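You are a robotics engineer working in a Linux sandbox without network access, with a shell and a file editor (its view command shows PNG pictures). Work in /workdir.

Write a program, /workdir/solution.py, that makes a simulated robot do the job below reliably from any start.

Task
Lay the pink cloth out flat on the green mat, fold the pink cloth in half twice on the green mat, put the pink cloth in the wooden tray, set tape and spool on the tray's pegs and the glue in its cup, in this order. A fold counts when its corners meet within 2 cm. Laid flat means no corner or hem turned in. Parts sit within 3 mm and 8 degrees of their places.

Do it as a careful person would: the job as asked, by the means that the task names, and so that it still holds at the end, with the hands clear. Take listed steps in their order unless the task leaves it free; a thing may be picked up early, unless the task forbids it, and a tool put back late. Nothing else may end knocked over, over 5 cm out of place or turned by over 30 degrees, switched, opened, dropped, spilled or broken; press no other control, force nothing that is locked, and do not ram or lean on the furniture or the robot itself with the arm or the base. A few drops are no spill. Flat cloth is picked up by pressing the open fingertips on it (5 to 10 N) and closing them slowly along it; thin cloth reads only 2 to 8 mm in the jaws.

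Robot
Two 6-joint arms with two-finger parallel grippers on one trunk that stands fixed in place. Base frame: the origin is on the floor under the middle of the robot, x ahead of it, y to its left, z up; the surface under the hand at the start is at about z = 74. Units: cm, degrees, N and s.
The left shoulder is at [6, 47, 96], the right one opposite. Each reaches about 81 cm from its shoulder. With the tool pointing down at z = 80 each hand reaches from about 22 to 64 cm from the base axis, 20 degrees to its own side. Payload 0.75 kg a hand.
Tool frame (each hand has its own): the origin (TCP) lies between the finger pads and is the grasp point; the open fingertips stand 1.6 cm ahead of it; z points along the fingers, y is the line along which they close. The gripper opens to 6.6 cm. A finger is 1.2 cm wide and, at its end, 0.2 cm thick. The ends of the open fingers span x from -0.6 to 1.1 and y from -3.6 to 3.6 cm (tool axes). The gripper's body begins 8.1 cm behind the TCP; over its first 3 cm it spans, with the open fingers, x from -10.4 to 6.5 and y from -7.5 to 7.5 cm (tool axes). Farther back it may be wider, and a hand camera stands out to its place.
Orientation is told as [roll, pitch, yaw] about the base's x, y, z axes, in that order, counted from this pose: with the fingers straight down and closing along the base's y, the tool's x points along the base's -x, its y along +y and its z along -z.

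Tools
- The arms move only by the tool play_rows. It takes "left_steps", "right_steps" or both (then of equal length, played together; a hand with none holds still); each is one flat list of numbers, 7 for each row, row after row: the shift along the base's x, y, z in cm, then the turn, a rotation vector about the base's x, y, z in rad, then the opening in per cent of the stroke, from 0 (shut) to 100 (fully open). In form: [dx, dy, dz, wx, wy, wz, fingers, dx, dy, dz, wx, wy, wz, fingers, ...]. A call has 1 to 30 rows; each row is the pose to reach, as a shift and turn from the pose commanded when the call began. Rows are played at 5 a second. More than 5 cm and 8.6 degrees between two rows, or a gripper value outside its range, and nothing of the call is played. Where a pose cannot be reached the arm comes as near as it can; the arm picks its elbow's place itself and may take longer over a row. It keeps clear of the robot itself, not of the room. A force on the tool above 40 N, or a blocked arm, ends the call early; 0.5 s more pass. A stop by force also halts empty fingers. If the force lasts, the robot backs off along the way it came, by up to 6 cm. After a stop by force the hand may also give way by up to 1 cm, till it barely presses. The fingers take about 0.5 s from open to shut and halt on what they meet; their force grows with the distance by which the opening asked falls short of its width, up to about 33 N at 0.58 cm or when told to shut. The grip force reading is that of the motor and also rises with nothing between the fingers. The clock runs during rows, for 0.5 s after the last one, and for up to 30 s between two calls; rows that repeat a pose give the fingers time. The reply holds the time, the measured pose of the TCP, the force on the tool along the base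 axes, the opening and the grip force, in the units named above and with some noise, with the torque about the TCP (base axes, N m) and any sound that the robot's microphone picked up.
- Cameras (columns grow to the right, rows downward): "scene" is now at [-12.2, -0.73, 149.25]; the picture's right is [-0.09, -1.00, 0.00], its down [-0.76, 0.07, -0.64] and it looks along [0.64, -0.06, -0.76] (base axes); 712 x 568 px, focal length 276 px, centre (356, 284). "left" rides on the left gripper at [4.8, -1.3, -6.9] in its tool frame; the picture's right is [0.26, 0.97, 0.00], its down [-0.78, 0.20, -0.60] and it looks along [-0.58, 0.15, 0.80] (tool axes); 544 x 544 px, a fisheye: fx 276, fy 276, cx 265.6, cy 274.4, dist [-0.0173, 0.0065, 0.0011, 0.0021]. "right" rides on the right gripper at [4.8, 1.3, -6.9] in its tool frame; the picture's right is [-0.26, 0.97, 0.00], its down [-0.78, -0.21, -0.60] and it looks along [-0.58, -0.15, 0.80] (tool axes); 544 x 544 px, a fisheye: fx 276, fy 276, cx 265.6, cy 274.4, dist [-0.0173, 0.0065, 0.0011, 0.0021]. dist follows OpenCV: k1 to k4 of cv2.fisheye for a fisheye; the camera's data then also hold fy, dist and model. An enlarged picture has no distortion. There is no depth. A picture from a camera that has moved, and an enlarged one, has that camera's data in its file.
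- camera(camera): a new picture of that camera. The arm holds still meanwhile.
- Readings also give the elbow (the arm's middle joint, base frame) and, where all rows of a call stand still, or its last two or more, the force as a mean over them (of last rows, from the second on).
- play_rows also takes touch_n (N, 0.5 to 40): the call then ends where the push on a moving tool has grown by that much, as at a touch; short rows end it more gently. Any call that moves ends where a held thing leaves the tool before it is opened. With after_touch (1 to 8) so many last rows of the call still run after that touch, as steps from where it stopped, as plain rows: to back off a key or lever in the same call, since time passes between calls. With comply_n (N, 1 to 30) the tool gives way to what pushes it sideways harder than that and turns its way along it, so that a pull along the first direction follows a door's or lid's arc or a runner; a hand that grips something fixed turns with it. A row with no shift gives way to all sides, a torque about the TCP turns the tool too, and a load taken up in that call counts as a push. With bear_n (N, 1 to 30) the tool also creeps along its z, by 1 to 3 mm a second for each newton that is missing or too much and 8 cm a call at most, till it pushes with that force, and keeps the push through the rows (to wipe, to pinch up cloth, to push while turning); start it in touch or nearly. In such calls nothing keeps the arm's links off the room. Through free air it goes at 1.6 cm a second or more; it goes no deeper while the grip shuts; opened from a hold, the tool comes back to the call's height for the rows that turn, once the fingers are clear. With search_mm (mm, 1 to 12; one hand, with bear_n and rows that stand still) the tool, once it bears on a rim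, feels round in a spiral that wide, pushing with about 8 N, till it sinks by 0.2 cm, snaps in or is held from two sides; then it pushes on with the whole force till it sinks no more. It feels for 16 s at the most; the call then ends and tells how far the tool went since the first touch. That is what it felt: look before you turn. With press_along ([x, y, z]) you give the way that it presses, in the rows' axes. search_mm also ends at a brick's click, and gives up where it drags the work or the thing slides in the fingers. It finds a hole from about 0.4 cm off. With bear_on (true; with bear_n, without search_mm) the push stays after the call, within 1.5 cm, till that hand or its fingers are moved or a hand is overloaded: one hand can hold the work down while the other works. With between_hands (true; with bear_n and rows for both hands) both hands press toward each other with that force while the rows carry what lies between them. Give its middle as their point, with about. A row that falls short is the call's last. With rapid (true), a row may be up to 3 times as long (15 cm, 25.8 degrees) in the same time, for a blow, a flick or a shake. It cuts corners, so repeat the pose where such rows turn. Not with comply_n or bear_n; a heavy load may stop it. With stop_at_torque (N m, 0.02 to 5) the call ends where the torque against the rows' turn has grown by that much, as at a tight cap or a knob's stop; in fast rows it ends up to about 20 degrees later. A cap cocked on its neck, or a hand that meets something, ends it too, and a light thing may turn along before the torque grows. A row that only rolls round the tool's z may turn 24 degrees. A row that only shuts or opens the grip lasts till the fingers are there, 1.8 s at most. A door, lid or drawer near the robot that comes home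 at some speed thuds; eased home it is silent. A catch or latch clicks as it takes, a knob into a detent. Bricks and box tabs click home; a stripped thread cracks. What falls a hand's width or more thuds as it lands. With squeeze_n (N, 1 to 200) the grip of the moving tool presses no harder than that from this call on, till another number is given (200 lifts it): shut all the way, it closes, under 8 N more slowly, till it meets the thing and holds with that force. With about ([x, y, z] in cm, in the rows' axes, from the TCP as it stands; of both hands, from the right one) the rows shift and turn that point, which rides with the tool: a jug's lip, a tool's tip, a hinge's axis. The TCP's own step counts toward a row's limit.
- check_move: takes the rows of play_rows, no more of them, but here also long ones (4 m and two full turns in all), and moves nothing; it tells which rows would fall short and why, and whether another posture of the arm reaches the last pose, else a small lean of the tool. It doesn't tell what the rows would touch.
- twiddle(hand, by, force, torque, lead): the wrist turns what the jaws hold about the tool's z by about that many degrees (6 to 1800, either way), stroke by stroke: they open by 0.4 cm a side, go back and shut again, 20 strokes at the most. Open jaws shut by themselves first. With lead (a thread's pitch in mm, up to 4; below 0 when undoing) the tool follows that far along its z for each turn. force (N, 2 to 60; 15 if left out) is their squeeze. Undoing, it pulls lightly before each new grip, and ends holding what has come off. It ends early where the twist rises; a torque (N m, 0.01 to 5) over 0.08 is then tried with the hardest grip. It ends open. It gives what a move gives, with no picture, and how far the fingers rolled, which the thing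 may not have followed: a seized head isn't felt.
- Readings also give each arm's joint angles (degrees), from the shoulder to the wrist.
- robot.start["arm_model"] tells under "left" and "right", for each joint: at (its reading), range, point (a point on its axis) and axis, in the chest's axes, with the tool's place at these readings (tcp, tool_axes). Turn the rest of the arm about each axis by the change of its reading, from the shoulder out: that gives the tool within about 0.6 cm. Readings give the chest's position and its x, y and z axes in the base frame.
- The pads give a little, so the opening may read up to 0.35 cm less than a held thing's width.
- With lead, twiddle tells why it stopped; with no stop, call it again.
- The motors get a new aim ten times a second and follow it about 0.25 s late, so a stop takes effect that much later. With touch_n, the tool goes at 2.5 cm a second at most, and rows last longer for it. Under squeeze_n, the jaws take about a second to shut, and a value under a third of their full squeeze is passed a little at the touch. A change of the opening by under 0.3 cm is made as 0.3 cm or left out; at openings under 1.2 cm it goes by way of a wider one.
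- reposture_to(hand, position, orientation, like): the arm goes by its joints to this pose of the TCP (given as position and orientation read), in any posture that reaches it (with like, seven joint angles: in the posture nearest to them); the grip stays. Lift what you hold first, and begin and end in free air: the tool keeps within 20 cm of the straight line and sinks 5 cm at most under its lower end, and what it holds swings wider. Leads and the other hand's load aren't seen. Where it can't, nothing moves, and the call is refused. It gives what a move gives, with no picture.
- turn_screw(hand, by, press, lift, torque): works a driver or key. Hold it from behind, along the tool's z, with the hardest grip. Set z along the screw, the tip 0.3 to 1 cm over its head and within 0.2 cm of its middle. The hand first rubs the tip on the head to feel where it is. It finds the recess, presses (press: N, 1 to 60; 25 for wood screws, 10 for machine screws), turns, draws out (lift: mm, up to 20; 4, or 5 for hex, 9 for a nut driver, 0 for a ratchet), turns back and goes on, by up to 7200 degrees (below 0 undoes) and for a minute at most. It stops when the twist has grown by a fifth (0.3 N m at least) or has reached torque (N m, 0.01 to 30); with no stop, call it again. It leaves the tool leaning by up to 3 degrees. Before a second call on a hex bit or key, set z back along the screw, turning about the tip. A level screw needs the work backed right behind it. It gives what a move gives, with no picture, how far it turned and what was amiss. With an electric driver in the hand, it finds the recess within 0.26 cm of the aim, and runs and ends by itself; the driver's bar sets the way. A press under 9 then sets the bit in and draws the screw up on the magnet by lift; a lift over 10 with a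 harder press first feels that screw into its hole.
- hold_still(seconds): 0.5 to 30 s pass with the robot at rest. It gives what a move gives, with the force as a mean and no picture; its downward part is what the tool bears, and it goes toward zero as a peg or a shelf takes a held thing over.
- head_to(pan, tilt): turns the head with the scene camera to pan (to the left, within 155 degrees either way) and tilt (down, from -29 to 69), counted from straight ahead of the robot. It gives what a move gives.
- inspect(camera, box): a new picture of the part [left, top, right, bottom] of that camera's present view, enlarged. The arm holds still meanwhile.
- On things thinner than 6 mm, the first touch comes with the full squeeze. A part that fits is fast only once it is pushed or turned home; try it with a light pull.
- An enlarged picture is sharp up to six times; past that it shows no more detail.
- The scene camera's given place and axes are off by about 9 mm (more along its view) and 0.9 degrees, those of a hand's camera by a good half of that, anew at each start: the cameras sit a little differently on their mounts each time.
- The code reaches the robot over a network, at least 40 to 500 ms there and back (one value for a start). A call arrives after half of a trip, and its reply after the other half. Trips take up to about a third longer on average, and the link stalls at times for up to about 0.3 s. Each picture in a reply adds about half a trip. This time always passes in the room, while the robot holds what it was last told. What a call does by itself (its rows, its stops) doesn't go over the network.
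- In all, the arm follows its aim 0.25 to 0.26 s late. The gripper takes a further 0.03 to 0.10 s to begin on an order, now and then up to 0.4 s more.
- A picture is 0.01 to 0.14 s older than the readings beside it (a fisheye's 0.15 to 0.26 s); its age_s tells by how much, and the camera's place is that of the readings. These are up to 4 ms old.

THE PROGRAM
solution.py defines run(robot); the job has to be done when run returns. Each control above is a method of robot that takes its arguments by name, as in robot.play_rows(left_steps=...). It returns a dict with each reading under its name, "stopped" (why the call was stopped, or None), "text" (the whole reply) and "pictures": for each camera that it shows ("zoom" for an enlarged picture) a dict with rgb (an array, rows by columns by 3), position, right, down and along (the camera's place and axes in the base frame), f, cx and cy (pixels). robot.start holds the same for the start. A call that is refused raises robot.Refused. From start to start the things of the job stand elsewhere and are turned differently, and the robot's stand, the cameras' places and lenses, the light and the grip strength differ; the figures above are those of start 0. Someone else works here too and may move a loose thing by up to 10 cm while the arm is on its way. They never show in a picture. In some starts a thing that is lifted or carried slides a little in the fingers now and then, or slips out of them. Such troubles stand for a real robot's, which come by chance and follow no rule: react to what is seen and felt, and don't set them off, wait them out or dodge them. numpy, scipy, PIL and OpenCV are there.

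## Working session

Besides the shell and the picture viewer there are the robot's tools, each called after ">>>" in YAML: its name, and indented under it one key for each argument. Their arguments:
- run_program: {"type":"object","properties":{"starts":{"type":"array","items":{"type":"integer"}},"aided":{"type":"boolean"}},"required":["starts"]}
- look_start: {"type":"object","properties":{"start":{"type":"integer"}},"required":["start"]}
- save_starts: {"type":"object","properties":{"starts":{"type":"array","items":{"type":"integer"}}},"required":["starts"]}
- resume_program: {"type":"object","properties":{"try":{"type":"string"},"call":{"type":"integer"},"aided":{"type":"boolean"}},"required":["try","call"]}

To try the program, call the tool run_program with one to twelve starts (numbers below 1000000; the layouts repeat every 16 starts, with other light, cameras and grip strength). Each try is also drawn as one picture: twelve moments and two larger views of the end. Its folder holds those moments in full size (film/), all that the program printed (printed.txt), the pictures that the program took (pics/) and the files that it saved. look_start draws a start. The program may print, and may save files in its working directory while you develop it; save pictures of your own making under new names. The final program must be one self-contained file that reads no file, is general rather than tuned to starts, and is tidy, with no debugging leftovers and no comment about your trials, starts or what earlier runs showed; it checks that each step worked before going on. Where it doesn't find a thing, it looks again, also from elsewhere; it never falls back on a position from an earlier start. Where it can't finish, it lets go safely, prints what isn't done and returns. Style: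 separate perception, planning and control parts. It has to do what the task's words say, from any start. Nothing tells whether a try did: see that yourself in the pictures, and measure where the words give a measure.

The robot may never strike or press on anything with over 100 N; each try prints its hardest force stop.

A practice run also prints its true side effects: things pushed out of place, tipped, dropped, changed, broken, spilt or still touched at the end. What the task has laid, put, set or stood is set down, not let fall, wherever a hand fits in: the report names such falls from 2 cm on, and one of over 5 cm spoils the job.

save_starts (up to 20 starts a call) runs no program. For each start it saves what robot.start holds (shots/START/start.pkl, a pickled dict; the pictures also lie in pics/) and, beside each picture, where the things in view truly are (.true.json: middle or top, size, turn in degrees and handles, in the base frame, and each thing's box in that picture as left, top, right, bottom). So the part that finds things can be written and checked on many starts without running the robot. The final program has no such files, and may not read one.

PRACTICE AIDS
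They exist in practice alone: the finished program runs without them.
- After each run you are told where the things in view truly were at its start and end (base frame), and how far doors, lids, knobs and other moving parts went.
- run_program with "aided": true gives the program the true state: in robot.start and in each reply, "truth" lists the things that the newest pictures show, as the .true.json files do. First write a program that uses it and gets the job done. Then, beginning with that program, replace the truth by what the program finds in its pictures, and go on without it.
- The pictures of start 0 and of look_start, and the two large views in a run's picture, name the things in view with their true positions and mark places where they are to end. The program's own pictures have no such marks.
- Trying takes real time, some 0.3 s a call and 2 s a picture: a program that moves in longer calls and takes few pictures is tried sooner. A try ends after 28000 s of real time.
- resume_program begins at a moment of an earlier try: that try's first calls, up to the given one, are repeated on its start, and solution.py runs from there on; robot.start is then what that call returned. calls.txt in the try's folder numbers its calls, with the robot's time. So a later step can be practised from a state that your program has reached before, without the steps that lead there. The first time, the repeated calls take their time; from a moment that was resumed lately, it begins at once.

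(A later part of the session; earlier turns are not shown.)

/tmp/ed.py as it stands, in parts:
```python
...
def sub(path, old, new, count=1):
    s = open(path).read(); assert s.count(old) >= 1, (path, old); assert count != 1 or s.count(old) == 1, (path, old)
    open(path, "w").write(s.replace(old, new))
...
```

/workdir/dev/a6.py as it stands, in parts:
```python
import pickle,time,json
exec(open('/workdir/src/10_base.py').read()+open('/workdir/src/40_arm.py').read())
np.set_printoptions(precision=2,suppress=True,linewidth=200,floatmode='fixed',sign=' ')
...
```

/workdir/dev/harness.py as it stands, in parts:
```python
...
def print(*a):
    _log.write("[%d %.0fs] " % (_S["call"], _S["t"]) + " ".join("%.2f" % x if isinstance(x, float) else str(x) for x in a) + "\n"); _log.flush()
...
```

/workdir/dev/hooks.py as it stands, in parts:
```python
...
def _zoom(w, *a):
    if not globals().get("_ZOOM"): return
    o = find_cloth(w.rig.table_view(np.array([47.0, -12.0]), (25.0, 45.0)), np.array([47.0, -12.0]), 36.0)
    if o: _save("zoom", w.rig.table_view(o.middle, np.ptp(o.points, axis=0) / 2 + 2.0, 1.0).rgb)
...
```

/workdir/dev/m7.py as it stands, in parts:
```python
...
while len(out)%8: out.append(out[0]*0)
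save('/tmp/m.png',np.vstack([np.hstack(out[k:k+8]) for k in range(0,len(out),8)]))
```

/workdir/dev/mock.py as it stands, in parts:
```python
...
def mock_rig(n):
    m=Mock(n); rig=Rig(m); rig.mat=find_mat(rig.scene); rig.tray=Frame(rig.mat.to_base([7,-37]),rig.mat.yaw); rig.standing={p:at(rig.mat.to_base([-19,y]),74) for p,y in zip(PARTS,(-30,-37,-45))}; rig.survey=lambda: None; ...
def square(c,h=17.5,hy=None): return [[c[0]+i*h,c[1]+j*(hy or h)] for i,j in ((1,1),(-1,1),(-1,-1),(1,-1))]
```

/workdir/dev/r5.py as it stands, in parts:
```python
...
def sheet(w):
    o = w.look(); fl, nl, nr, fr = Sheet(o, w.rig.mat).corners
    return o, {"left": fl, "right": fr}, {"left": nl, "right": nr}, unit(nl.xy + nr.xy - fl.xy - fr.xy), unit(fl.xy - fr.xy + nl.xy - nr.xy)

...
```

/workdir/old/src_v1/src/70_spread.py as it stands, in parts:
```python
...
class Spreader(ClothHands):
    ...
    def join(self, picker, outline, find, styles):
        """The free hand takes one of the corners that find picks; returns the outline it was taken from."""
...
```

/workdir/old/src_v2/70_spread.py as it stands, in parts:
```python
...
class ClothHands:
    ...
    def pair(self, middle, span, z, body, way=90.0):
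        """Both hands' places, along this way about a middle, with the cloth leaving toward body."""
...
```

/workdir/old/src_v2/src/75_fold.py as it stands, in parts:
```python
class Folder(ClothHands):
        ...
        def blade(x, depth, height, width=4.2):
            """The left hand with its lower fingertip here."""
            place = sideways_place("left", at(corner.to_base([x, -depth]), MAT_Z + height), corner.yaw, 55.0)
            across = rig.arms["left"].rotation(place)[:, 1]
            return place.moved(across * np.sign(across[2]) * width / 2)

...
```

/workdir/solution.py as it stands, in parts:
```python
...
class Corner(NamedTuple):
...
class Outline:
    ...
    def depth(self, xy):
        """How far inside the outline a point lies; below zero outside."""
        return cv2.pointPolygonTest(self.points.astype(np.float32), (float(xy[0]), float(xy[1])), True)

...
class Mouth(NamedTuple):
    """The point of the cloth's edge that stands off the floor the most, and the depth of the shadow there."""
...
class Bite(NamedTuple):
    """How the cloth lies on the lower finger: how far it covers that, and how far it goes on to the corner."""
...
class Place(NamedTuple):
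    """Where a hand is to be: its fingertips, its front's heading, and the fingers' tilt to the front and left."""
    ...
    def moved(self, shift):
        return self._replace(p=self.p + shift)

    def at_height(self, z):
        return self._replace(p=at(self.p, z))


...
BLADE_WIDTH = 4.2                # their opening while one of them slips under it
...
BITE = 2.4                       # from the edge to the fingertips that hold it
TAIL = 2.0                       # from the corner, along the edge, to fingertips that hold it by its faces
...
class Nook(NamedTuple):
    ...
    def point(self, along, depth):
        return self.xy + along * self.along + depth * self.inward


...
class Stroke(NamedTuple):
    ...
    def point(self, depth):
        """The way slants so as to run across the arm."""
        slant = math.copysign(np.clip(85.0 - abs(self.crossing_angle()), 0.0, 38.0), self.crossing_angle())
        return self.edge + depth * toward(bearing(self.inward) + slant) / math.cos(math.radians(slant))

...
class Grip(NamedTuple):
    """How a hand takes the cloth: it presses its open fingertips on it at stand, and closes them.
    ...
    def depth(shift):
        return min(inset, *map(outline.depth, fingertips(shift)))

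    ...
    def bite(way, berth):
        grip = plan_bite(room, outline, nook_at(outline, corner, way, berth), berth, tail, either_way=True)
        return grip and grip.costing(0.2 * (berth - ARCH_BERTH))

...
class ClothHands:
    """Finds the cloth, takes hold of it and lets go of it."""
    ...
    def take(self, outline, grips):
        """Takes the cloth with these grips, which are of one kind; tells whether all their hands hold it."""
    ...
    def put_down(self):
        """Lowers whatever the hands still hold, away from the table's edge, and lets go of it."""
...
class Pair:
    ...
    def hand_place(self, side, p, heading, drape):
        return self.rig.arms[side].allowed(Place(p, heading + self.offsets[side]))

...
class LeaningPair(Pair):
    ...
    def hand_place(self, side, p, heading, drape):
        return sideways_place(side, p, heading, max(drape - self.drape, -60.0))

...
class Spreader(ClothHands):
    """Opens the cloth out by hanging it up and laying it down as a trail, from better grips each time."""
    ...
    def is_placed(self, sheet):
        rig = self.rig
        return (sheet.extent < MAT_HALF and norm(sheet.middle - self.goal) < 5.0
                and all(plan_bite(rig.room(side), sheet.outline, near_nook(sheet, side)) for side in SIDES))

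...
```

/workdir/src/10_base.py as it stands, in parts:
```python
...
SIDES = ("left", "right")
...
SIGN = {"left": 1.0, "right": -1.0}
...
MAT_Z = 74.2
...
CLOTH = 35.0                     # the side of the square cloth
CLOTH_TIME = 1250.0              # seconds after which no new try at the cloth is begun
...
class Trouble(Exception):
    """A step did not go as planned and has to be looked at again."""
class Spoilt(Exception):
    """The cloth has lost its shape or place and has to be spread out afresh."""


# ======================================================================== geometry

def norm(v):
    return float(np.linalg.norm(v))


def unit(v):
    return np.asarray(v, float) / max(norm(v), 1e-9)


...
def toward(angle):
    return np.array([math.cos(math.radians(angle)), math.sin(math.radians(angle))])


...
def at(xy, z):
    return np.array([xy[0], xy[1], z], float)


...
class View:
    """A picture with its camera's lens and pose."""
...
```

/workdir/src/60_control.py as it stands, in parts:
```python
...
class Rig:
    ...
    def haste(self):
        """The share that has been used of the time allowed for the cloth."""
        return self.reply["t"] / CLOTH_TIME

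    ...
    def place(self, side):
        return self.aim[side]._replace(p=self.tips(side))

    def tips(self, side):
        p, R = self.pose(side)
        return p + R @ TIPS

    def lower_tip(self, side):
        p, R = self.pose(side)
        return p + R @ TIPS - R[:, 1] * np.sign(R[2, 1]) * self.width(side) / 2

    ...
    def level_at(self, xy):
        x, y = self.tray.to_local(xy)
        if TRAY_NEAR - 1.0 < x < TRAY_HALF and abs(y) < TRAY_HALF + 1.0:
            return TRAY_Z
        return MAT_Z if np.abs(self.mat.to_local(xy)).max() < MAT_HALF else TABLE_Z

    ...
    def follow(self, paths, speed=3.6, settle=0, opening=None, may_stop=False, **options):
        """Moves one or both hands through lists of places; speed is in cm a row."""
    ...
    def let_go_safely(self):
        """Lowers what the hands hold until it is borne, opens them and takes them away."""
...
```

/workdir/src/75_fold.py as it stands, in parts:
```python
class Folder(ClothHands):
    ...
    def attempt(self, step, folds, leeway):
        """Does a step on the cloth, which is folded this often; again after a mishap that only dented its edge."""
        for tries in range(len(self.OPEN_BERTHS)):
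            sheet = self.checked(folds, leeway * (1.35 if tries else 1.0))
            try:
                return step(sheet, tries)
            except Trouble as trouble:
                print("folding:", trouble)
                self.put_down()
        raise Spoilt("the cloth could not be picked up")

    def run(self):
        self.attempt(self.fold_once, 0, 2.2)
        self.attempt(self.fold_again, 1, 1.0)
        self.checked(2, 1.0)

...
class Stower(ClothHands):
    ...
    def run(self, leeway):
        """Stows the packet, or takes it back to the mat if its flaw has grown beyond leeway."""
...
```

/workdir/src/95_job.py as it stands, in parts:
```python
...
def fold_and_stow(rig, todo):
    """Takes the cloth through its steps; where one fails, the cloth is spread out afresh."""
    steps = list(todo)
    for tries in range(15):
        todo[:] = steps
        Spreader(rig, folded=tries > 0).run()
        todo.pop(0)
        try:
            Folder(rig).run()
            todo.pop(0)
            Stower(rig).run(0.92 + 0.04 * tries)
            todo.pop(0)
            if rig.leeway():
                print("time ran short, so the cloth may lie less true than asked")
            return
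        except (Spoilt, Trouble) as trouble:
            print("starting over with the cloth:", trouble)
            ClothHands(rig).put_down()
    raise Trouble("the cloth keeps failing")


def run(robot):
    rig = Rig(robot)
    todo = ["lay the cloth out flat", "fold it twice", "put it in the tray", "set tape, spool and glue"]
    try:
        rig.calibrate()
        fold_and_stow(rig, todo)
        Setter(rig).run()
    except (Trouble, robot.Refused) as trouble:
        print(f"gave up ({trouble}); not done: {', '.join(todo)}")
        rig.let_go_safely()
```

```bash
cd /workdir; grep -h -A14 Traceback runs/1[456]*_start*/log.txt | grep -E "Error|Refused|Trouble|Spoilt" | sed -e 's/^\[[^]]*\] //' | cut -c1-110 | sort | uniq -c | sort -rn | head; for f in src/*.py; do awk -v f=$f 'length>120{print f":"FNR":"$0}' $f; done
```

```text
      4 <run_path>.Spoilt: the cloth does not lie true after 2 folds
      4     raise Spoilt(f"the cloth does not lie true after {folds} folds")
      1 AttributeError: 'NoneType' object has no attribute 'blade'
      1 <run_path>.Trouble: a layer is not in the hand
      1     raise Trouble("a layer is not in the hand")
src/20_cloth_vision.py:81:                corners.append(Corner(xy, unit(ahead + behind), math.degrees(math.acos(ahead @ behind)), -self.depth(xy)))
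src/20_cloth_vision.py:186:        return max(math.hypot(2.0 * excess[0], excess[3]) / 2.0, excess.max() / 2.0, (CLOTH / 2 - self.sides.min()) / 3.5,
src/20_cloth_vision.py:223:        points = origin + self.rows[:, None, None] * np.r_[forward, 0.0][:3] + self.columns[:, None] * np.r_[sideways, 0.0][:3]
src/30_part_vision.py:33:         ((1.7, 0.05), (1.7, 2.2), (1.7, 4.6), (0.95, 6.5), (0.22, 9.4)), (1.7, 0.4, 5.6), 3.0, 18.0, (-17.3, -8.0), 1.9),
src/50_plan.py:173:        mouth, corner = blade.place(nook.point(berth, -2.0), 0.1, BLADE_WIDTH), blade.place(nook.point(tail, BITE), 0.6, 1.0)
src/55_part_plan.py:12:        self.posts += [(tray.to_base(part.seat), radius, TRAY_Z + part.lip) for part, radius in zip(PARTS, (1.2, 0.5, 2.3))]
src/55_part_plan.py:17:        gaps = [np.maximum(np.linalg.norm(points[:, :2] - xy[:2], axis=1) - radius, z - top) for xy, radius, top in self.posts]
src/55_part_plan.py:33:            clearance = min(self.hand_clearance(place.moved(rise * UP), grasp_opening(part)) for rise in (0.0, 2.0, 4.0))
src/55_part_plan.py:36:        places = [Place(foot + part.grip * UP, heading, tilt) for heading in range(-105, 106, 15) for tilt in (0, -10, -20)]
src/55_part_plan.py:42:            ring = np.array([at(part.radius * toward(a), z - part.grip) for a in range(0, 360, 30) for z in (0.0, part.height)])
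src/55_part_plan.py:45:            return min(min(self.clearance(place.p + ring), self.hand_clearance(place, 2 * part.radius)) for place in places)
src/55_part_plan.py:51:                path = [start.at_height(rise), via._replace(heading=(start.heading + end.heading) / 2), end.moved(level * UP), end]
src/60_control.py:239:        return [start.at_height(min(start.p[2] + 4.0, top.p[2])), top.moved(at(unit(away) * np.clip(27.0 - norm(away), 0.0, 8.0), 0.0))]
src/70_spread.py:123:            shift = np.clip(1.2 - bite.cover, 0.0, 0.8) * nook.inward - np.clip(bite.tail - TAIL - 0.2, 0.0, 2.5) * nook.along
src/70_spread.py:132:        """Shut fingertips press lightly on the cloth and slide it; places tells where they are from 0 to 1 of the way."""
src/70_spread.py:138:        rig.follow({side: [step[side].at_height(rig.tips(side)[2]) for step in steps] for side in SIDES}, speed=1.3, **pressing)
src/70_spread.py:148:        """Opens the fingers; those of a hand that is rolled over are drawn out backward, the lower one clear of the mat."""
src/70_spread.py:157:            rig.follow({side: [rig.place(side).moved(0.7 * unit(rig.tips(side) - rig.lower_tip(side)))] for side in shut},
src/70_spread.py:221:        return {side: self.hand_place(side, at(middle + SIGN[side] * toward(heading + 90.0) * self.span / 2, MAT_Z + height),
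src/70_spread.py:266:        """Goes forward and down; each step tells how far short of the goal the held end is, its height and its drape."""
src/70_spread.py:267:        self.follow(*[self.places(goal - short * toward(self.heading), height, drape) for short, height, drape in steps],
src/70_spread.py:320:        self.slid = nearly_flat and not self.slid and not self.is_placed(sheet) and norm(sheet.middle - self.goal) < 12.0
src/70_spread.py:404:        pair.follow(*[pair.places(np.array([x, 0.0]), z) for x, z in ((33.0, 30.0), (44.0, 22.0), (57.0, 8.0), (64.0, 2.0))],
src/70_spread.py:410:        """Lays the cloth from both hands; one keeps its corner and the other takes a trailing one, until a whole end trails."""
src/70_spread.py:416:            if lays == 3 or (outline.area > 0.5 * CLOTH ** 2 and any(abs(facing) > 140.0 for facing, _ in open_ends(outline))):
src/75_fold.py:10:        """How the cloth lies, if it is folded this often with no greater flaw than leeway; that grows as time runs out."""
src/75_fold.py:127:        corners = [find_corner(rig.hand_view(side), corner, toward(pair.heading), toward(pair.heading + SIGN[side] * 90.0))
src/75_fold.py:183:        if not self.take(packet.outline, [Grip(self.SIDE, stand.at_height(rig.level_at(stand.p)), gathering=gathering)]):
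src/75_fold.py:196:        rig.go(side, *[Place(at(rig.tray.to_base(step[:2]), MAT_Z + step[2]), rig.tray.yaw + step[3]) for step in steps],
src/75_fold.py:212:            rig.go(side, rig.place(side).at_height(over_mat.p[2]), over_mat, over_mat.moved([0.0, -6.0, -26.0]), may_stop=True)
```

```bash
cd /workdir; cat src/*.py > /tmp/before.py; cat > /tmp/e6.py <<'EOF'
exec(open("/tmp/ed.py").read())
def brk(path, line_part, before, indent):
    """Breaks the line that holds line_part just before the text `before`."""
    t=open(path).read().split("\n"); idx=[i for i,l in enumerate(t) if line_part in l and len(l)>120]
    assert len(idx)==1,(path,line_part,idx)
    l=t[idx[0]]; k=l.rindex(before); t[idx[0]]=l[:k].rstrip()+"\n"+" "*indent+l[k:]; open(path,"w").write("\n".join(t))
V,P,L,Q,C,S,F=("src/%s.py"%n for n in "20_cloth_vision 30_part_vision 50_plan 55_part_plan 60_control 70_spread 75_fold".split())
brk(V,"corners.append(Corner(","-self.depth(xy)",38)
sub(V,"""excess.max() / 2.0, (CLOTH / 2 - self.sides.min()) / 3.5,
                   self.dents.max() / 2.2, self.chamfers[0] / 2.0, abs(""","""excess.max() / 2.0,
                   (CLOTH / 2 - self.sides.min()) / 3.5, self.dents.max() / 2.2, self.chamfers[0] / 2.0,
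                   abs(""")
sub(V,"points = origin + self.rows[:, None, None] * np.r_[forward, 0.0][:3] + self.columns[:, None] * np.r_[sideways, 0.0][:3]","points = (origin + self.rows[:, None, None] * np.r_[forward, 0.0][:3]\n                  + self.columns[:, None] * np.r_[sideways, 0.0][:3])")
brk(P,"(1.7, 0.05)","(1.7, 0.4, 5.6)",9)
sub(L,"mouth, corner = blade.place(nook.point(berth, -2.0), 0.1, BLADE_WIDTH), blade.place(nook.point(tail, BITE), 0.6, 1.0)","mouth, corner = (blade.place(nook.point(berth, -2.0), 0.1, BLADE_WIDTH),\n                         blade.place(nook.point(tail, BITE), 0.6, 1.0))")
brk(Q,"self.posts +=","for part, radius",23)
brk(Q,"gaps = [","for xy, radius",16)
brk(Q,"clearance = min(","for rise in",28)
brk(Q,"places = [Place(foot","for heading in",18)
brk(Q,"ring = np.array","for a in range",29)
brk(Q,"return min(min(","for place in places",23)
brk(Q,"path = [start","end.moved(level",24)
brk(C,"return [start.at_height","top.moved(",16)
sub(S,"shift = np.clip(1.2 - bite.cover, 0.0, 0.8) * nook.inward - np.clip(bite.tail - TAIL - 0.2, 0.0, 2.5) * nook.along","shift = (np.clip(1.2 - bite.cover, 0.0, 0.8) * nook.inward\n                     - np.clip(bite.tail - TAIL - 0.2, 0.0, 2.5) * nook.along)")
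sub(S,"slide it; places tells where they are from 0 to 1 of the way.","slide it; places tells where they are, from 0 to 1.")
brk(S,"rig.follow({side: [step[side].at_height","speed=1.3",19)
sub(S,"those of a hand that is rolled over are drawn out backward, the lower one clear of the mat.","a hand that is rolled over draws out backward, its lower finger clear of the mat.")
sub(S,"""unit(rig.tips(side) - rig.lower_tip(side)))] for side in shut},
                       opening""","""unit(rig.tips(side) - rig.lower_tip(side)))]
                        for side in shut}, opening""")
sub(S,"""        return {side: self.hand_place(side, at(middle + SIGN[side] * toward(heading + 90.0) * self.span / 2, MAT_Z + height),
                                      heading, drape) for side in SIDES}""","""        return {side: self.hand_place(side, at(middle + SIGN[side] * toward(heading + 90.0) * self.span / 2,
                                               MAT_Z + height), heading, drape) for side in SIDES}""")
sub(S,"each step tells how far short of the goal the held end is, its height and its drape.","a step tells how far short of the goal the held end is, its height and its drape.")
sub(S,"""height, drape) for short, height, drape in steps],
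                    settle""","""height, drape)
                      for short, height, drape in steps], settle""")
sub(S,"self.slid = nearly_flat and not self.slid and not self.is_placed(sheet) and norm(sheet.middle - self.goal) < 12.0","self.slid = (nearly_flat and not self.slid and not self.is_placed(sheet)\n                     and norm(sheet.middle - self.goal) < 12.0)")
sub(S,""", z) for x, z in ((33.0, 30.0), (44.0, 22.0), (57.0, 8.0), (64.0, 2.0))],
                    speed""",""", z)
                      for x, z in ((33.0, 30.0), (44.0, 22.0), (57.0, 8.0), (64.0, 2.0))], speed""")
sub(S,"one keeps its corner and the other takes a trailing one, until a whole end trails.","one keeps its corner, the other takes a trailing one, till an end trails.")
brk(S,"if lays == 3 or","and any(",29)
sub(F,"How the cloth lies, if it is folded this often with no greater flaw than leeway; that grows as time runs out.","How the cloth lies, if it is folded this often with no greater flaw than leeway, or than time forces.")
brk(F,"corners = [find_corner","toward(pair.heading + SIGN",31)
brk(F,"if not self.take(packet.outline","gathering=gathering",47)
sub(F,"""rig.tray.yaw + step[3]) for step in steps],
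               speed""","""rig.tray.yaw + step[3])
                       for step in steps], speed""")
brk(F,"over_mat.moved([0.0","may_stop=True",19)
EOF
python3 /tmp/e6.py; cat src/*.py > /tmp/after.py; python3 - <<'EOF'
import ast
def d(p):
    t=ast.parse(open(p).read())
    for n in ast.walk(t):
        if isinstance(n,ast.Expr) and isinstance(n.value,ast.Constant): n.value.value=""
    return ast.dump(t)
print("same", d("/tmp/before.py")==d("/tmp/after.py"))
EOF
cat > /tmp/e7.py <<'EOF'
exec(open("/tmp/ed.py").read())
sub("src/10_base.py",'''has to be spread out afresh."""
''','''has to be spread out afresh."""


UNREADABLE = (ValueError, IndexError, cv2.error)     # raised by a picture that fits none of the expected shapes
''')
sub("src/95_job.py","""        Spreader(rig, folded=tries > 0).run()
        todo.pop(0)
        try:
""","""        try:
            Spreader(rig, folded=tries > 0).run()
            todo.pop(0)
""")
sub("src/95_job.py","""        except (Spoilt, Trouble) as trouble:
            print("starting over with the cloth:", trouble)
            ClothHands(rig).put_down()
""","""        except (Spoilt, Trouble, rig.robot.Refused, *UNREADABLE) as trouble:
            print("cloth:", trouble)
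            ClothHands(rig).put_down()
        if rig.haste() > 1.0:
            raise Trouble("the time for the cloth is up")
""")
sub("src/95_job.py","except (Trouble, robot.Refused) as","except (Trouble, robot.Refused, *UNREADABLE) as")
sub("src/90_parts.py","""            except Trouble as trouble:
                print("setting""","""            except (Trouble, *UNREADABLE) as trouble:
                print("setting""")
sub("src/75_fold.py","""        if not self.take(packet.outline, [Grip(self.SIDE, stand.at_height(rig.level_at(stand.p)),
                                               gathering=gathering)]):
""","""        grip = Grip(self.SIDE, stand.at_height(rig.level_at(stand.p)), gathering=gathering)
        if not self.take(packet.outline, [grip]):
""")
sub("src/60_control.py","""        return [start.at_height(min(start.p[2] + 4.0, top.p[2])),
""","""        return [start.at_height(min(start.p[2] + 4.0, top.p[2])),
""")
EOF
python3 /tmp/e7.py; cat src/*.py > solution.py; cat src/95_job.py; awk 'length>120{print FILENAME": "FNR": "length}' src/*.py; cat > /tmp/t10.py <<'EOF'
exec(open('/workdir/dev/mock.py').read())
import traceback
m,rig=mock_rig(0); rig.scene=View(m.start['pictures']['scene']); sp=Spreader(rig,False); m.poly=square(sp.goal)
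find_bite=lambda *a: Bite(2.2,4.0); find_mouth=lambda v,e,i: Mouth(e[:2],0.5); find_corner=lambda v,e,*a: e
m.t=CLOTH_TIME-100; todo=[1,2,3,4]
try: fold_and_stow(rig,todo)
except Trouble as t: print("TROUBLE",t,todo,m.t); rig.let_go_safely()
EOF
python3 /tmp/t10.py; python3 dev/t7.py | grep -v "^(" | cut -c1-60 | grep -c " ok "; python3 -c "import runpy; g=runpy.run_path('/workdir/solution.py'); print(g['CLOTH_TIME'], g['TWO_EDGES'], g['TOP_LAYER'])"; cp -r src dev/src_163
```

```text
same True


# ======================================================================== the whole job

def fold_and_stow(rig, todo):
    """Takes the cloth through its steps; where one fails, the cloth is spread out afresh."""
    steps = list(todo)
    for tries in range(15):
        todo[:] = steps
        try:
            Spreader(rig, folded=tries > 0).run()
            todo.pop(0)
            Folder(rig).run()
            todo.pop(0)
            Stower(rig).run(0.92 + 0.04 * tries)
            todo.pop(0)
            if rig.leeway():
                print("time ran short, so the cloth may lie less true than asked")
            return
        except (Spoilt, Trouble, rig.robot.Refused, *UNREADABLE) as trouble:
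            print("cloth:", trouble)
            ClothHands(rig).put_down()
        if rig.haste() > 1.0:
            raise Trouble("the time for the cloth is up")
    raise Trouble("the cloth keeps failing")


def run(robot):
    rig = Rig(robot)
    todo = ["lay the cloth out flat", "fold it twice", "put it in the tray", "set tape, spool and glue"]
    try:
        rig.calibrate()
        fold_and_stow(rig, todo)
        Setter(rig).run()
    except (Trouble, robot.Refused, *UNREADABLE) as trouble:
        print(f"gave up ({trouble}); not done: {', '.join(todo)}")
        rig.let_go_safely()
folding: the cloth clings to the hand
folding: the cloth clings to the hand
folding: the cloth clings to the hand
cloth: the cloth could not be picked up
TROUBLE the time for the cloth is up [2, 3, 4] 1338.4999999999995
26
1250.0 Gathering(inset=3.5, force=6.0, width=2.0, shadow=0.35, opening=6.2) Gathering(inset=2.4, force=6.0, width=0.0, shadow=0.0, opening=5.0)
```

>>> run_program:
  starts: [200,201,202,203,204,205,206,207,208,209,210,211]
  aided: false

```text
start 200: the program ran to its end; ended at 1270 s after 499 calls; force stops 0; side effects: none; picture: runs/163_start200/film.png
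truly, at the start (base frame, cm): pink cloth middle [53.9, 31.2, 76.5], its own corners [[45.2, 40.0, 74.8], [48.9, 30.3, 75.6], [44.3, 20.4, 75.1], [58.6, 35.4, 75.2]], 24% lying open; green mat top [49.0, -10.0, 74.2], turned -90.0 degrees; wooden tray top [56.0, -47.0, 74.5], turned -90.0 degrees; narrow green tape roll middle [29.6, -40.5, 74.8], turned 172.0 degrees; copper wire spool middle [29.0, -49.8, 76.0], turned -179.0 degrees; small white glue bottle middle [30.4, -55.7, 78.7], turned -61.0 degrees; wooden tray middle [51.5, -47.0, 75.7], turned -90.0 degrees
truly, at the end (base frame, cm): pink cloth middle [54.5, -2.6, 74.5], its own corners [[39.8, -21.5, 74.3], [38.6, 13.3, 74.2], [61.6, 16.3, 74.1], [58.9, -18.5, 75.1]], 77% lying open; green mat top [49.0, -10.0, 74.2], turned -90.0 degrees; wooden tray top [56.2, -47.9, 74.5], turned -92.0 degrees; narrow green tape roll middle [29.6, -40.5, 74.8], turned 172.0 degrees; copper wire spool middle [29.0, -49.8, 76.0], turned -179.0 degrees; small white glue bottle middle [30.4, -55.7, 78.7], turned -61.0 degrees; wooden tray middle [51.7, -47.8, 75.7], turned -92.0 degrees
spreading: stopped in row 4 (right hand): the arm was blocked (hand on the other arm); the commanded pose is now the measured one
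folding: a corner is not in the hand
stowing: the packet is not in the hand
cloth: the cloth does not lie folded in the tray
cloth: the cloth does not lie flat
gave up (the time for the cloth is up); not done: lay the cloth out flat, fold it twice, put it in the tray, set tape, spool and glue

start 201: the program ran to its end; ended at 1508 s after 640 calls; force stops 0; side effects: none; picture: runs/163_start201/film.png
truly, at the start (base frame, cm): pink cloth middle [45.2, 39.9, 76.3], its own corners [[34.0, 44.1, 74.2], [43.3, 36.9, 74.1], [43.8, 32.3, 77.2], [51.1, 48.9, 74.1]], 26% lying open; green mat top [44.0, -5.0, 74.2], turned -90.0 degrees; wooden tray top [51.0, -42.0, 74.5], turned -90.0 degrees; narrow green tape roll middle [24.6, -33.8, 74.8], turned -164.0 degrees; copper wire spool middle [24.6, -42.4, 76.0], turned 148.0 degrees; small white glue bottle middle [23.8, -52.7, 78.7], turned -32.0 degrees; wooden tray middle [46.5, -42.0, 75.7], turned -90.0 degrees
truly, at the end (base frame, cm): pink cloth middle [52.6, -42.7, 74.8], its own corners [[46.2, -33.9, 75.5], [46.6, -33.4, 75.6], [45.7, -33.2, 74.7], [45.3, -32.8, 74.6]], 26% lying open; green mat top [44.0, -5.0, 74.2], turned -90.0 degrees; wooden tray top [52.2, -43.8, 74.5], turned -95.0 degrees; narrow green tape roll middle [35.7, -34.1, 75.3], turned 160.0 degrees; copper wire spool middle [35.0, -42.3, 76.5], turned 142.0 degrees; small white glue bottle middle [34.2, -50.1, 79.2], turned -34.0 degrees; wooden tray middle [47.7, -43.4, 75.7], turned -95.0 degrees
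folding: a corner is not in the hand
cloth: the cloth does not lie true after 1 folds
time ran short, so the cloth may lie less true than asked
setting: the tape is not where it was

start 202: the program ran to its end; ended at 1673 s after 710 calls; force stops 1, the hardest at 40 N; side effects: none; picture: runs/163_start202/film.png
truly, at the start (base frame, cm): pink cloth middle [56.3, 28.9, 76.4], its own corners [[45.7, 35.5, 74.3], [50.3, 27.9, 75.8], [50.6, 16.2, 74.1], [67.4, 33.8, 74.1]], 28% lying open; green mat top [49.0, -10.0, 74.2], turned -90.0 degrees; wooden tray top [56.0, -47.0, 74.5], turned -90.0 degrees; narrow green tape roll middle [28.9, -38.6, 74.8], turned -180.0 degrees; copper wire spool middle [29.8, -46.6, 76.0], turned 174.0 degrees; small white glue bottle middle [29.4, -64.1, 78.7], turned 61.0 degrees; wooden tray middle [51.5, -47.0, 75.7], turned -90.0 degrees
truly, at the end (base frame, cm): pink cloth middle [55.2, -43.4, 75.4], its own corners [[52.1, -35.3, 77.6], [45.7, -34.8, 78.2], [45.6, -34.5, 77.9], [55.0, -37.0, 76.2]], 26% lying open; green mat top [49.0, -10.0, 74.2], turned -90.0 degrees; wooden tray top [55.7, -47.4, 74.5], turned -91.0 degrees; narrow green tape roll middle [38.5, -39.0, 75.3], turned 179.0 degrees; copper wire spool middle [38.4, -47.2, 76.5], turned 164.0 degrees; small white glue bottle middle [38.3, -55.1, 79.2], turned 60.0 degrees; wooden tray middle [51.2, -47.4, 75.7], turned -91.0 degrees
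spreading: a corner is not in the hand
spreading: a corner is not in the hand
time ran short, so the cloth may lie less true than asked

start 203: the program ran to its end; ended at 1734 s after 765 calls; force stops 0; side effects: none; picture: runs/163_start203/film.png
truly, at the start (base frame, cm): pink cloth middle [43.0, 37.2, 76.3], its own corners [[36.2, 46.3, 74.1], [37.0, 36.9, 74.1], [33.9, 26.6, 74.8], [50.1, 39.8, 74.1]], 25% lying open; green mat top [44.0, -5.0, 74.2], turned -90.0 degrees; wooden tray top [51.0, -42.0, 74.5], turned -90.0 degrees; narrow green tape roll middle [24.5, -34.2, 74.8], turned -173.0 degrees; copper wire spool middle [24.7, -44.7, 76.0], turned 174.0 degrees; small white glue bottle middle [33.7, -58.9, 78.7], turned -114.0 degrees; wooden tray middle [46.5, -42.0, 75.7], turned -90.0 degrees
truly, at the end (base frame, cm): pink cloth middle [52.6, -42.9, 74.9], its own corners [[46.0, -33.3, 75.2], [46.0, -34.1, 75.1], [45.6, -34.0, 74.9], [47.5, -32.7, 74.6]], 25% lying open; green mat top [44.0, -5.0, 74.2], turned -90.0 degrees; wooden tray top [52.1, -44.2, 74.5], turned -96.0 degrees; narrow green tape roll middle [35.8, -34.2, 75.3], turned -176.0 degrees; copper wire spool middle [34.9, -42.3, 76.5], turned 167.0 degrees; small white glue bottle middle [34.1, -50.2, 79.2], turned -121.0 degrees; wooden tray middle [47.7, -43.7, 75.7], turned -96.0 degrees
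spreading: a corner is not in the hand
cloth: the cloth does not lie true after 1 folds
folding: a corner is not in the hand
time ran short, so the cloth may lie less true than asked

start 204: the program ran to its end; ended at 1320 s after 629 calls; force stops 0; side effects: none; picture: runs/163_start204/film.png
truly, at the start (base frame, cm): pink cloth middle [42.6, 32.0, 76.5], its own corners [[31.5, 36.3, 75.1], [39.2, 29.0, 74.1], [38.2, 22.7, 77.0], [45.8, 38.4, 78.7]], 23% lying open; green mat top [49.0, -10.0, 74.2], turned -90.0 degrees; wooden tray top [56.0, -47.0, 74.5], turned -90.0 degrees; narrow green tape roll middle [29.6, -39.4, 74.8], turned 173.0 degrees; copper wire spool middle [27.9, -46.4, 76.0], turned -172.0 degrees; small white glue bottle middle [28.0, -57.4, 78.7], turned 175.0 degrees; wooden tray middle [51.5, -47.0, 75.7], turned -90.0 degrees
truly, at the end (base frame, cm): pink cloth middle [46.4, -9.1, 74.3], its own corners [[63.8, 8.1, 74.5], [30.8, 6.9, 74.3], [28.8, -26.6, 74.3], [59.5, -21.5, 74.3]], 99% lying open; green mat top [49.0, -10.0, 74.2], turned -90.0 degrees; wooden tray top [56.9, -49.3, 74.5], turned -94.0 degrees; narrow green tape roll middle [29.6, -39.4, 74.8], turned 173.0 degrees; copper wire spool middle [27.9, -46.4, 76.0], turned -172.0 degrees; small white glue bottle middle [28.0, -57.4, 78.7], turned 175.0 degrees; wooden tray middle [52.4, -48.9, 75.7], turned -94.0 degrees
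folding: a corner is not in the hand
folding: the open corner is not in the hand
cloth: the cloth does not lie true after 1 folds
cloth: the cloth does not lie flat
gave up (the time for the cloth is up); not done: lay the cloth out flat, fold it twice, put it in the tray, set tape, spool and glue

start 205: the program ran to its end; ended at 1592 s after 698 calls; force stops 0; side effects: none; picture: runs/163_start205/film.png
truly, at the start (base frame, cm): pink cloth middle [45.6, 39.6, 76.3], its own corners [[35.1, 45.5, 74.1], [41.1, 36.2, 74.1], [40.8, 34.7, 74.1], [56.2, 44.0, 74.1]], 24% lying open; green mat top [44.0, -5.0, 74.2], turned -90.0 degrees; wooden tray top [51.0, -42.0, 74.5], turned -90.0 degrees; narrow green tape roll middle [23.8, -33.1, 74.8], turned 180.0 degrees; copper wire spool middle [25.6, -44.1, 76.0], turned -165.0 degrees; small white glue bottle middle [26.5, -59.4, 78.7], turned 53.0 degrees; wooden tray middle [46.5, -42.0, 75.7], turned -90.0 degrees
truly, at the end (base frame, cm): pink cloth middle [53.5, -42.8, 74.9], its own corners [[49.8, -33.7, 75.5], [50.3, -33.5, 75.6], [47.4, -31.9, 75.3], [46.7, -31.7, 74.7]], 26% lying open; green mat top [44.0, -5.0, 74.2], turned -90.0 degrees; wooden tray top [52.4, -42.8, 74.5], turned -94.0 degrees; narrow green tape roll middle [35.7, -33.3, 75.3], turned 176.0 degrees; copper wire spool middle [35.1, -41.6, 76.5], turned -171.0 degrees; small white glue bottle middle [34.5, -49.4, 79.2], turned 49.0 degrees; wooden tray middle [47.9, -42.5, 75.7], turned -94.0 degrees
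spreading: a corner is not in the hand
cloth: the cloth does not lie folded in the tray
time ran short, so the cloth may lie less true than asked

start 206: the program ran to its end; ended at 636 s after 326 calls; force stops 0; side effects: none; picture: runs/163_start206/film.png
truly, at the start (base frame, cm): pink cloth middle [46.5, 30.4, 76.5], its own corners [[34.7, 35.0, 74.9], [42.3, 26.0, 74.1], [43.6, 16.8, 74.1], [52.6, 37.8, 74.1]], 27% lying open; green mat top [49.0, -10.0, 74.2], turned -90.0 degrees; wooden tray top [56.0, -47.0, 74.5], turned -90.0 degrees; narrow green tape roll middle [29.3, -39.4, 74.8], turned 167.0 degrees; copper wire spool middle [29.3, -46.8, 76.0], turned -179.0 degrees; small white glue bottle middle [29.5, -58.2, 78.7], turned -163.0 degrees; wooden tray middle [51.5, -47.0, 75.7], turned -90.0 degrees
truly, at the end (base frame, cm): pink cloth middle [56.4, -44.6, 75.1], its own corners [[49.8, -34.6, 76.6], [52.1, -36.0, 74.9], [51.6, -36.2, 74.9], [47.8, -36.3, 74.9]], 26% lying open; green mat top [49.0, -10.0, 74.2], turned -90.0 degrees; wooden tray top [55.4, -46.7, 74.5], turned -91.0 degrees; narrow green tape roll middle [38.2, -38.2, 75.3], turned 122.0 degrees; copper wire spool middle [38.1, -46.4, 76.5], turned -179.0 degrees; small white glue bottle middle [37.9, -54.4, 79.2], turned -164.0 degrees; wooden tray middle [50.9, -46.6, 75.7], turned -91.0 degrees
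folding: a layer is not in the hand

start 207: the program ran to its end; ended at 645 s after 325 calls; force stops 0; side effects: none; picture: runs/163_start207/film.png
truly, at the start (base frame, cm): pink cloth middle [37.4, 35.7, 76.3], its own corners [[27.5, 41.8, 74.1], [32.5, 32.8, 74.1], [30.8, 29.3, 74.3], [44.0, 41.3, 74.1]], 23% lying open; green mat top [44.0, -5.0, 74.2], turned -90.0 degrees; wooden tray top [51.0, -42.0, 74.5], turned -90.0 degrees; narrow green tape roll middle [24.9, -32.8, 74.8], turned 179.0 degrees; copper wire spool middle [25.3, -39.8, 76.0], turned -165.0 degrees; small white glue bottle middle [25.2, -52.0, 78.7], turned 154.0 degrees; wooden tray middle [46.5, -42.0, 75.7], turned -90.0 degrees
truly, at the end (base frame, cm): pink cloth middle [50.7, -40.9, 75.0], its own corners [[42.4, -31.8, 74.8], [43.4, -33.6, 75.3], [43.0, -33.8, 75.4], [42.5, -34.2, 75.9]], 25% lying open; green mat top [44.0, -5.0, 74.2], turned -90.0 degrees; wooden tray top [50.7, -41.7, 74.5], turned -91.0 degrees; narrow green tape roll middle [33.6, -33.2, 75.3], turned 179.0 degrees; copper wire spool middle [33.4, -41.3, 76.5], turned -165.0 degrees; small white glue bottle middle [33.3, -49.3, 79.2], turned 153.0 degrees; wooden tray middle [46.2, -41.6, 75.7], turned -91.0 degrees
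setting: the spool is not where it was
setting: the spool is not where it was

start 208: the program ran to its end; ended at 937 s after 454 calls; force stops 0; side effects: none; picture: runs/163_start208/film.png
truly, at the start (base frame, cm): pink cloth middle [48.2, 33.7, 76.1], its own corners [[37.5, 38.9, 75.9], [41.9, 29.7, 75.0], [42.6, 21.3, 76.7], [56.2, 37.4, 74.1]], 23% lying open; green mat top [49.0, -10.0, 74.2], turned -90.0 degrees; wooden tray top [56.0, -47.0, 74.5], turned -90.0 degrees; narrow green tape roll middle [29.2, -37.7, 74.8], turned 178.0 degrees; copper wire spool middle [29.8, -47.5, 76.0], turned -67.0 degrees; small white glue bottle middle [42.5, -64.5, 78.7], turned -23.0 degrees; wooden tray middle [51.5, -47.0, 75.7], turned -90.0 degrees
truly, at the end (base frame, cm): pink cloth middle [56.5, -44.6, 75.0], its own corners [[49.1, -35.3, 74.7], [49.7, -37.6, 74.8], [50.1, -36.0, 74.8], [49.1, -34.4, 74.7]], 25% lying open; green mat top [49.0, -10.0, 74.2], turned -90.0 degrees; wooden tray top [55.9, -46.7, 74.5], turned -93.0 degrees; narrow green tape roll middle [39.0, -37.5, 75.3], turned 170.0 degrees; copper wire spool middle [38.6, -45.7, 76.5], turned -66.0 degrees; small white glue bottle middle [38.1, -53.7, 79.2], turned -22.0 degrees; wooden tray middle [51.4, -46.5, 75.7], turned -93.0 degrees
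spreading: a corner is not in the hand
spreading: stopped in row 6 (right hand): the held thing left the tool; the commanded pose is now the measured one
spreading: a corner is not in the hand
setting: the spool is not where it was
setting: the glue has shifted in the hand

start 209: the program ran to its end; ended at 1402 s after 586 calls; force stops 0; side effects: none; picture: runs/163_start209/film.png
truly, at the start (base frame, cm): pink cloth middle [45.9, 35.7, 76.7], its own corners [[35.0, 41.4, 74.1], [40.2, 32.4, 77.1], [40.0, 25.0, 74.1], [53.9, 41.6, 74.1]], 23% lying open; green mat top [44.0, -5.0, 74.2], turned -90.0 degrees; wooden tray top [51.0, -42.0, 74.5], turned -90.0 degrees; narrow green tape roll middle [24.0, -33.5, 74.8], turned -177.0 degrees; copper wire spool middle [24.8, -43.6, 76.0], turned -179.0 degrees; small white glue bottle middle [25.1, -55.1, 78.7], turned 149.0 degrees; wooden tray middle [46.5, -42.0, 75.7], turned -90.0 degrees
truly, at the end (base frame, cm): pink cloth middle [52.5, -42.6, 75.2], its own corners [[45.2, -34.4, 76.4], [45.3, -32.9, 74.7], [45.3, -32.5, 74.6], [48.1, -34.0, 76.0]], 24% lying open; green mat top [44.0, -5.0, 74.2], turned -90.0 degrees; wooden tray top [51.4, -43.2, 74.5], turned -93.0 degrees; narrow green tape roll middle [34.7, -33.9, 75.3], turned -179.0 degrees; copper wire spool middle [34.1, -42.2, 76.5], turned 178.0 degrees; small white glue bottle middle [33.6, -50.1, 79.2], turned 146.0 degrees; wooden tray middle [46.9, -42.9, 75.7], turned -93.0 degrees
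spreading: a corner is not in the hand
cloth: the cloth does not lie true after 2 folds
spreading: the hand found no hold
stowing: the packet is not in the hand
time ran short, so the cloth may lie less true than asked

start 210: the program ran to its end; ended at 1566 s after 773 calls; force stops 2, the hardest at 43 N; side effects: none; picture: runs/163_start210/film.png
truly, at the start (base frame, cm): pink cloth middle [48.4, 31.3, 76.6], its own corners [[42.0, 41.1, 74.6], [41.3, 31.9, 75.2], [39.2, 21.7, 75.8], [56.8, 34.5, 74.1]], 26% lying open; green mat top [49.0, -10.0, 74.2], turned -90.0 degrees; wooden tray top [56.0, -47.0, 74.5], turned -90.0 degrees; narrow green tape roll middle [30.1, -37.9, 74.8], turned 178.0 degrees; copper wire spool middle [27.9, -45.9, 76.0], turned -173.0 degrees; small white glue bottle middle [29.2, -61.4, 78.7], turned -124.0 degrees; wooden tray middle [51.5, -47.0, 75.7], turned -90.0 degrees
truly, at the end (base frame, cm): pink cloth middle [57.5, -47.6, 75.2], its own corners [[51.2, -37.5, 74.9], [49.5, -37.9, 75.8], [56.0, -38.1, 75.2], [65.2, -49.8, 74.6]], 25% lying open; green mat top [49.0, -10.0, 74.2], turned -90.0 degrees; wooden tray top [56.0, -47.5, 74.5], turned -91.0 degrees; narrow green tape roll middle [38.8, -39.0, 75.3], turned -167.0 degrees; copper wire spool middle [38.7, -47.1, 76.5], turned -172.0 degrees; small white glue bottle middle [38.5, -55.1, 79.2], turned -124.0 degrees; wooden tray middle [51.5, -47.4, 75.7], turned -91.0 degrees
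folding: a layer is not in the hand
folding: a layer is not in the hand
folding: a layer is not in the hand
cloth: the cloth could not be picked up
folding: a corner is not in the hand
folding: the open corner is not in the hand
folding: a layer is not in the hand
time ran short, so the cloth may lie less true than asked
setting: the spool is not where it was
setting: the spool is not where it was
setting: stopped in row 5 (right hand): the force on the tool passed its limit at 43 N (the readings are from after the stop); the commanded pose is now the measured one
setting: the spool is not in the hand

start 211: the program ran to its end; ended at 1321 s after 639 calls; force stops 0; side effects: none; picture: runs/163_start211/film.png
truly, at the start (base frame, cm): pink cloth middle [55.4, 30.5, 76.4], its own corners [[46.2, 37.8, 74.1], [49.5, 27.9, 76.2], [46.9, 21.9, 74.4], [62.0, 33.1, 77.7]], 19% lying open; green mat top [49.0, -10.0, 74.2], turned -90.0 degrees; wooden tray top [56.0, -47.0, 74.5], turned -90.0 degrees; narrow green tape roll middle [28.9, -39.4, 74.8], turned -175.0 degrees; copper wire spool middle [28.7, -46.6, 76.0], turned 172.0 degrees; small white glue bottle middle [39.8, -63.7, 78.7], turned 152.0 degrees; wooden tray middle [51.5, -47.0, 75.7], turned -90.0 degrees
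truly, at the end (base frame, cm): pink cloth middle [61.8, -1.7, 75.1], its own corners [[70.8, -12.2, 74.3], [63.0, -15.2, 74.3], [61.9, 17.2, 74.1], [64.2, 16.0, 75.4]], 32% lying open; green mat top [49.0, -10.0, 74.2], turned -90.0 degrees; wooden tray top [56.9, -49.0, 74.5], turned -95.0 degrees; narrow green tape roll middle [28.9, -39.4, 74.8], turned -175.0 degrees; copper wire spool middle [28.7, -46.6, 76.0], turned 172.0 degrees; small white glue bottle middle [39.8, -63.7, 78.7], turned 152.0 degrees; wooden tray middle [52.4, -48.7, 75.7], turned -95.0 degrees
cloth: the cloth does not lie folded in the tray
spreading: the hand found no hold
cloth: the cloth does not lie flat
gave up (the time for the cloth is up); not done: lay the cloth out flat, fold it twice, put it in the tray, set tape, spool and glue
```

```bash
cd /workdir; ls runs/163_start206/film; ls runs/163_start206/pics | tail -40 | tr '\n' ' '; grep -n "" runs/163_start206/calls.txt | sed -n '255,285p' | tr '\n' ';'
```

```text
00_0s.png
01_27s.png
02_61s.png
03_84s.png
04_113s.png
05_151s.png
06_203s.png
07_251s.png
08_315s.png
09_395s.png
10_520s.png
11_636s.png
284_zoom.json 284_zoom.png 286_zoom.json 286_zoom.png 292_zoom.json 292_zoom.png 300_zoom.json 300_zoom.png 301_zoom.json 301_zoom.png 302_zoom.json 302_zoom.png 303_zoom.json 303_zoom.png 304_zoom.json 304_zoom.png 306_right.json 306_right.png 313_right.json 313_right.png 319_right.json 319_right.png 325_zoom.json 325_zoom.png 327_right.json 327_right.png 334_right.json 334_right.png 342_right.json 342_right.png 347_zoom.json 347_zoom.png 349_right.json 349_right.png 358_right.json 358_right.png 366_right.json 366_right.png 371_zoom.json 371_zoom.png 255:255 513.8 s play_rows;256:256 515.0 s play_rows;257:257 520.1 s play_rows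;258:258 520.3 s inspect;259:259 521.3 s inspect;260:260 521.6 s inspect;261:261 522.2 s inspect;262:262 522.4 s inspect;263:263 526.3 s play_rows;264:264 526.4 s camera;265:265 528.7 s play_rows;266:266 530.3 s play_rows;267:267 531.5 s play_rows;268:268 533.0 s play_rows;269:269 534.6 s play_rows;270:270 536.7 s play_rows;271:271 536.8 s camera;272:272 538.5 s play_rows;273:273 540.3 s play_rows;274:274 542.2 s play_rows;275:275 543.8 s play_rows;276:276 545.6 s play_rows;277:277 545.8 s camera;278:278 547.1 s play_rows;279:279 548.1 s play_rows;280:280 549.4 s play_rows;281:281 551.8 s play_rows;282:282 552.0 s inspect;283:283 555.4 s play_rows;284:284 555.5 s camera;285:285 557.8 s play_rows;
```

```bash
cd /workdir; python3 - <<'EOF'
import glob,cv2,numpy as np
ims=[]
for s in (201,202,203,205,206,207,208,209,210):
    f=sorted(glob.glob(f"runs/163_start{s}/pics/*_zoom.png"),key=lambda p:int(p.split("/")[-1].split("_")[0]))[-1]
    im=cv2.imread(f); h,w=im.shape[:2]; im=im[int(.12*h):int(.85*h),int(.05*w):int(.7*w)]
    im=cv2.resize(im,(600,450)); cv2.putText(im,str(s),(5,20),0,.7,(0,255,255),2); ims.append(im)
cv2.imwrite("/tmp/m.png",np.vstack([np.hstack(ims[i:i+3]) for i in (0,3,6)]))
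EOF
```

```text
(no output)
```

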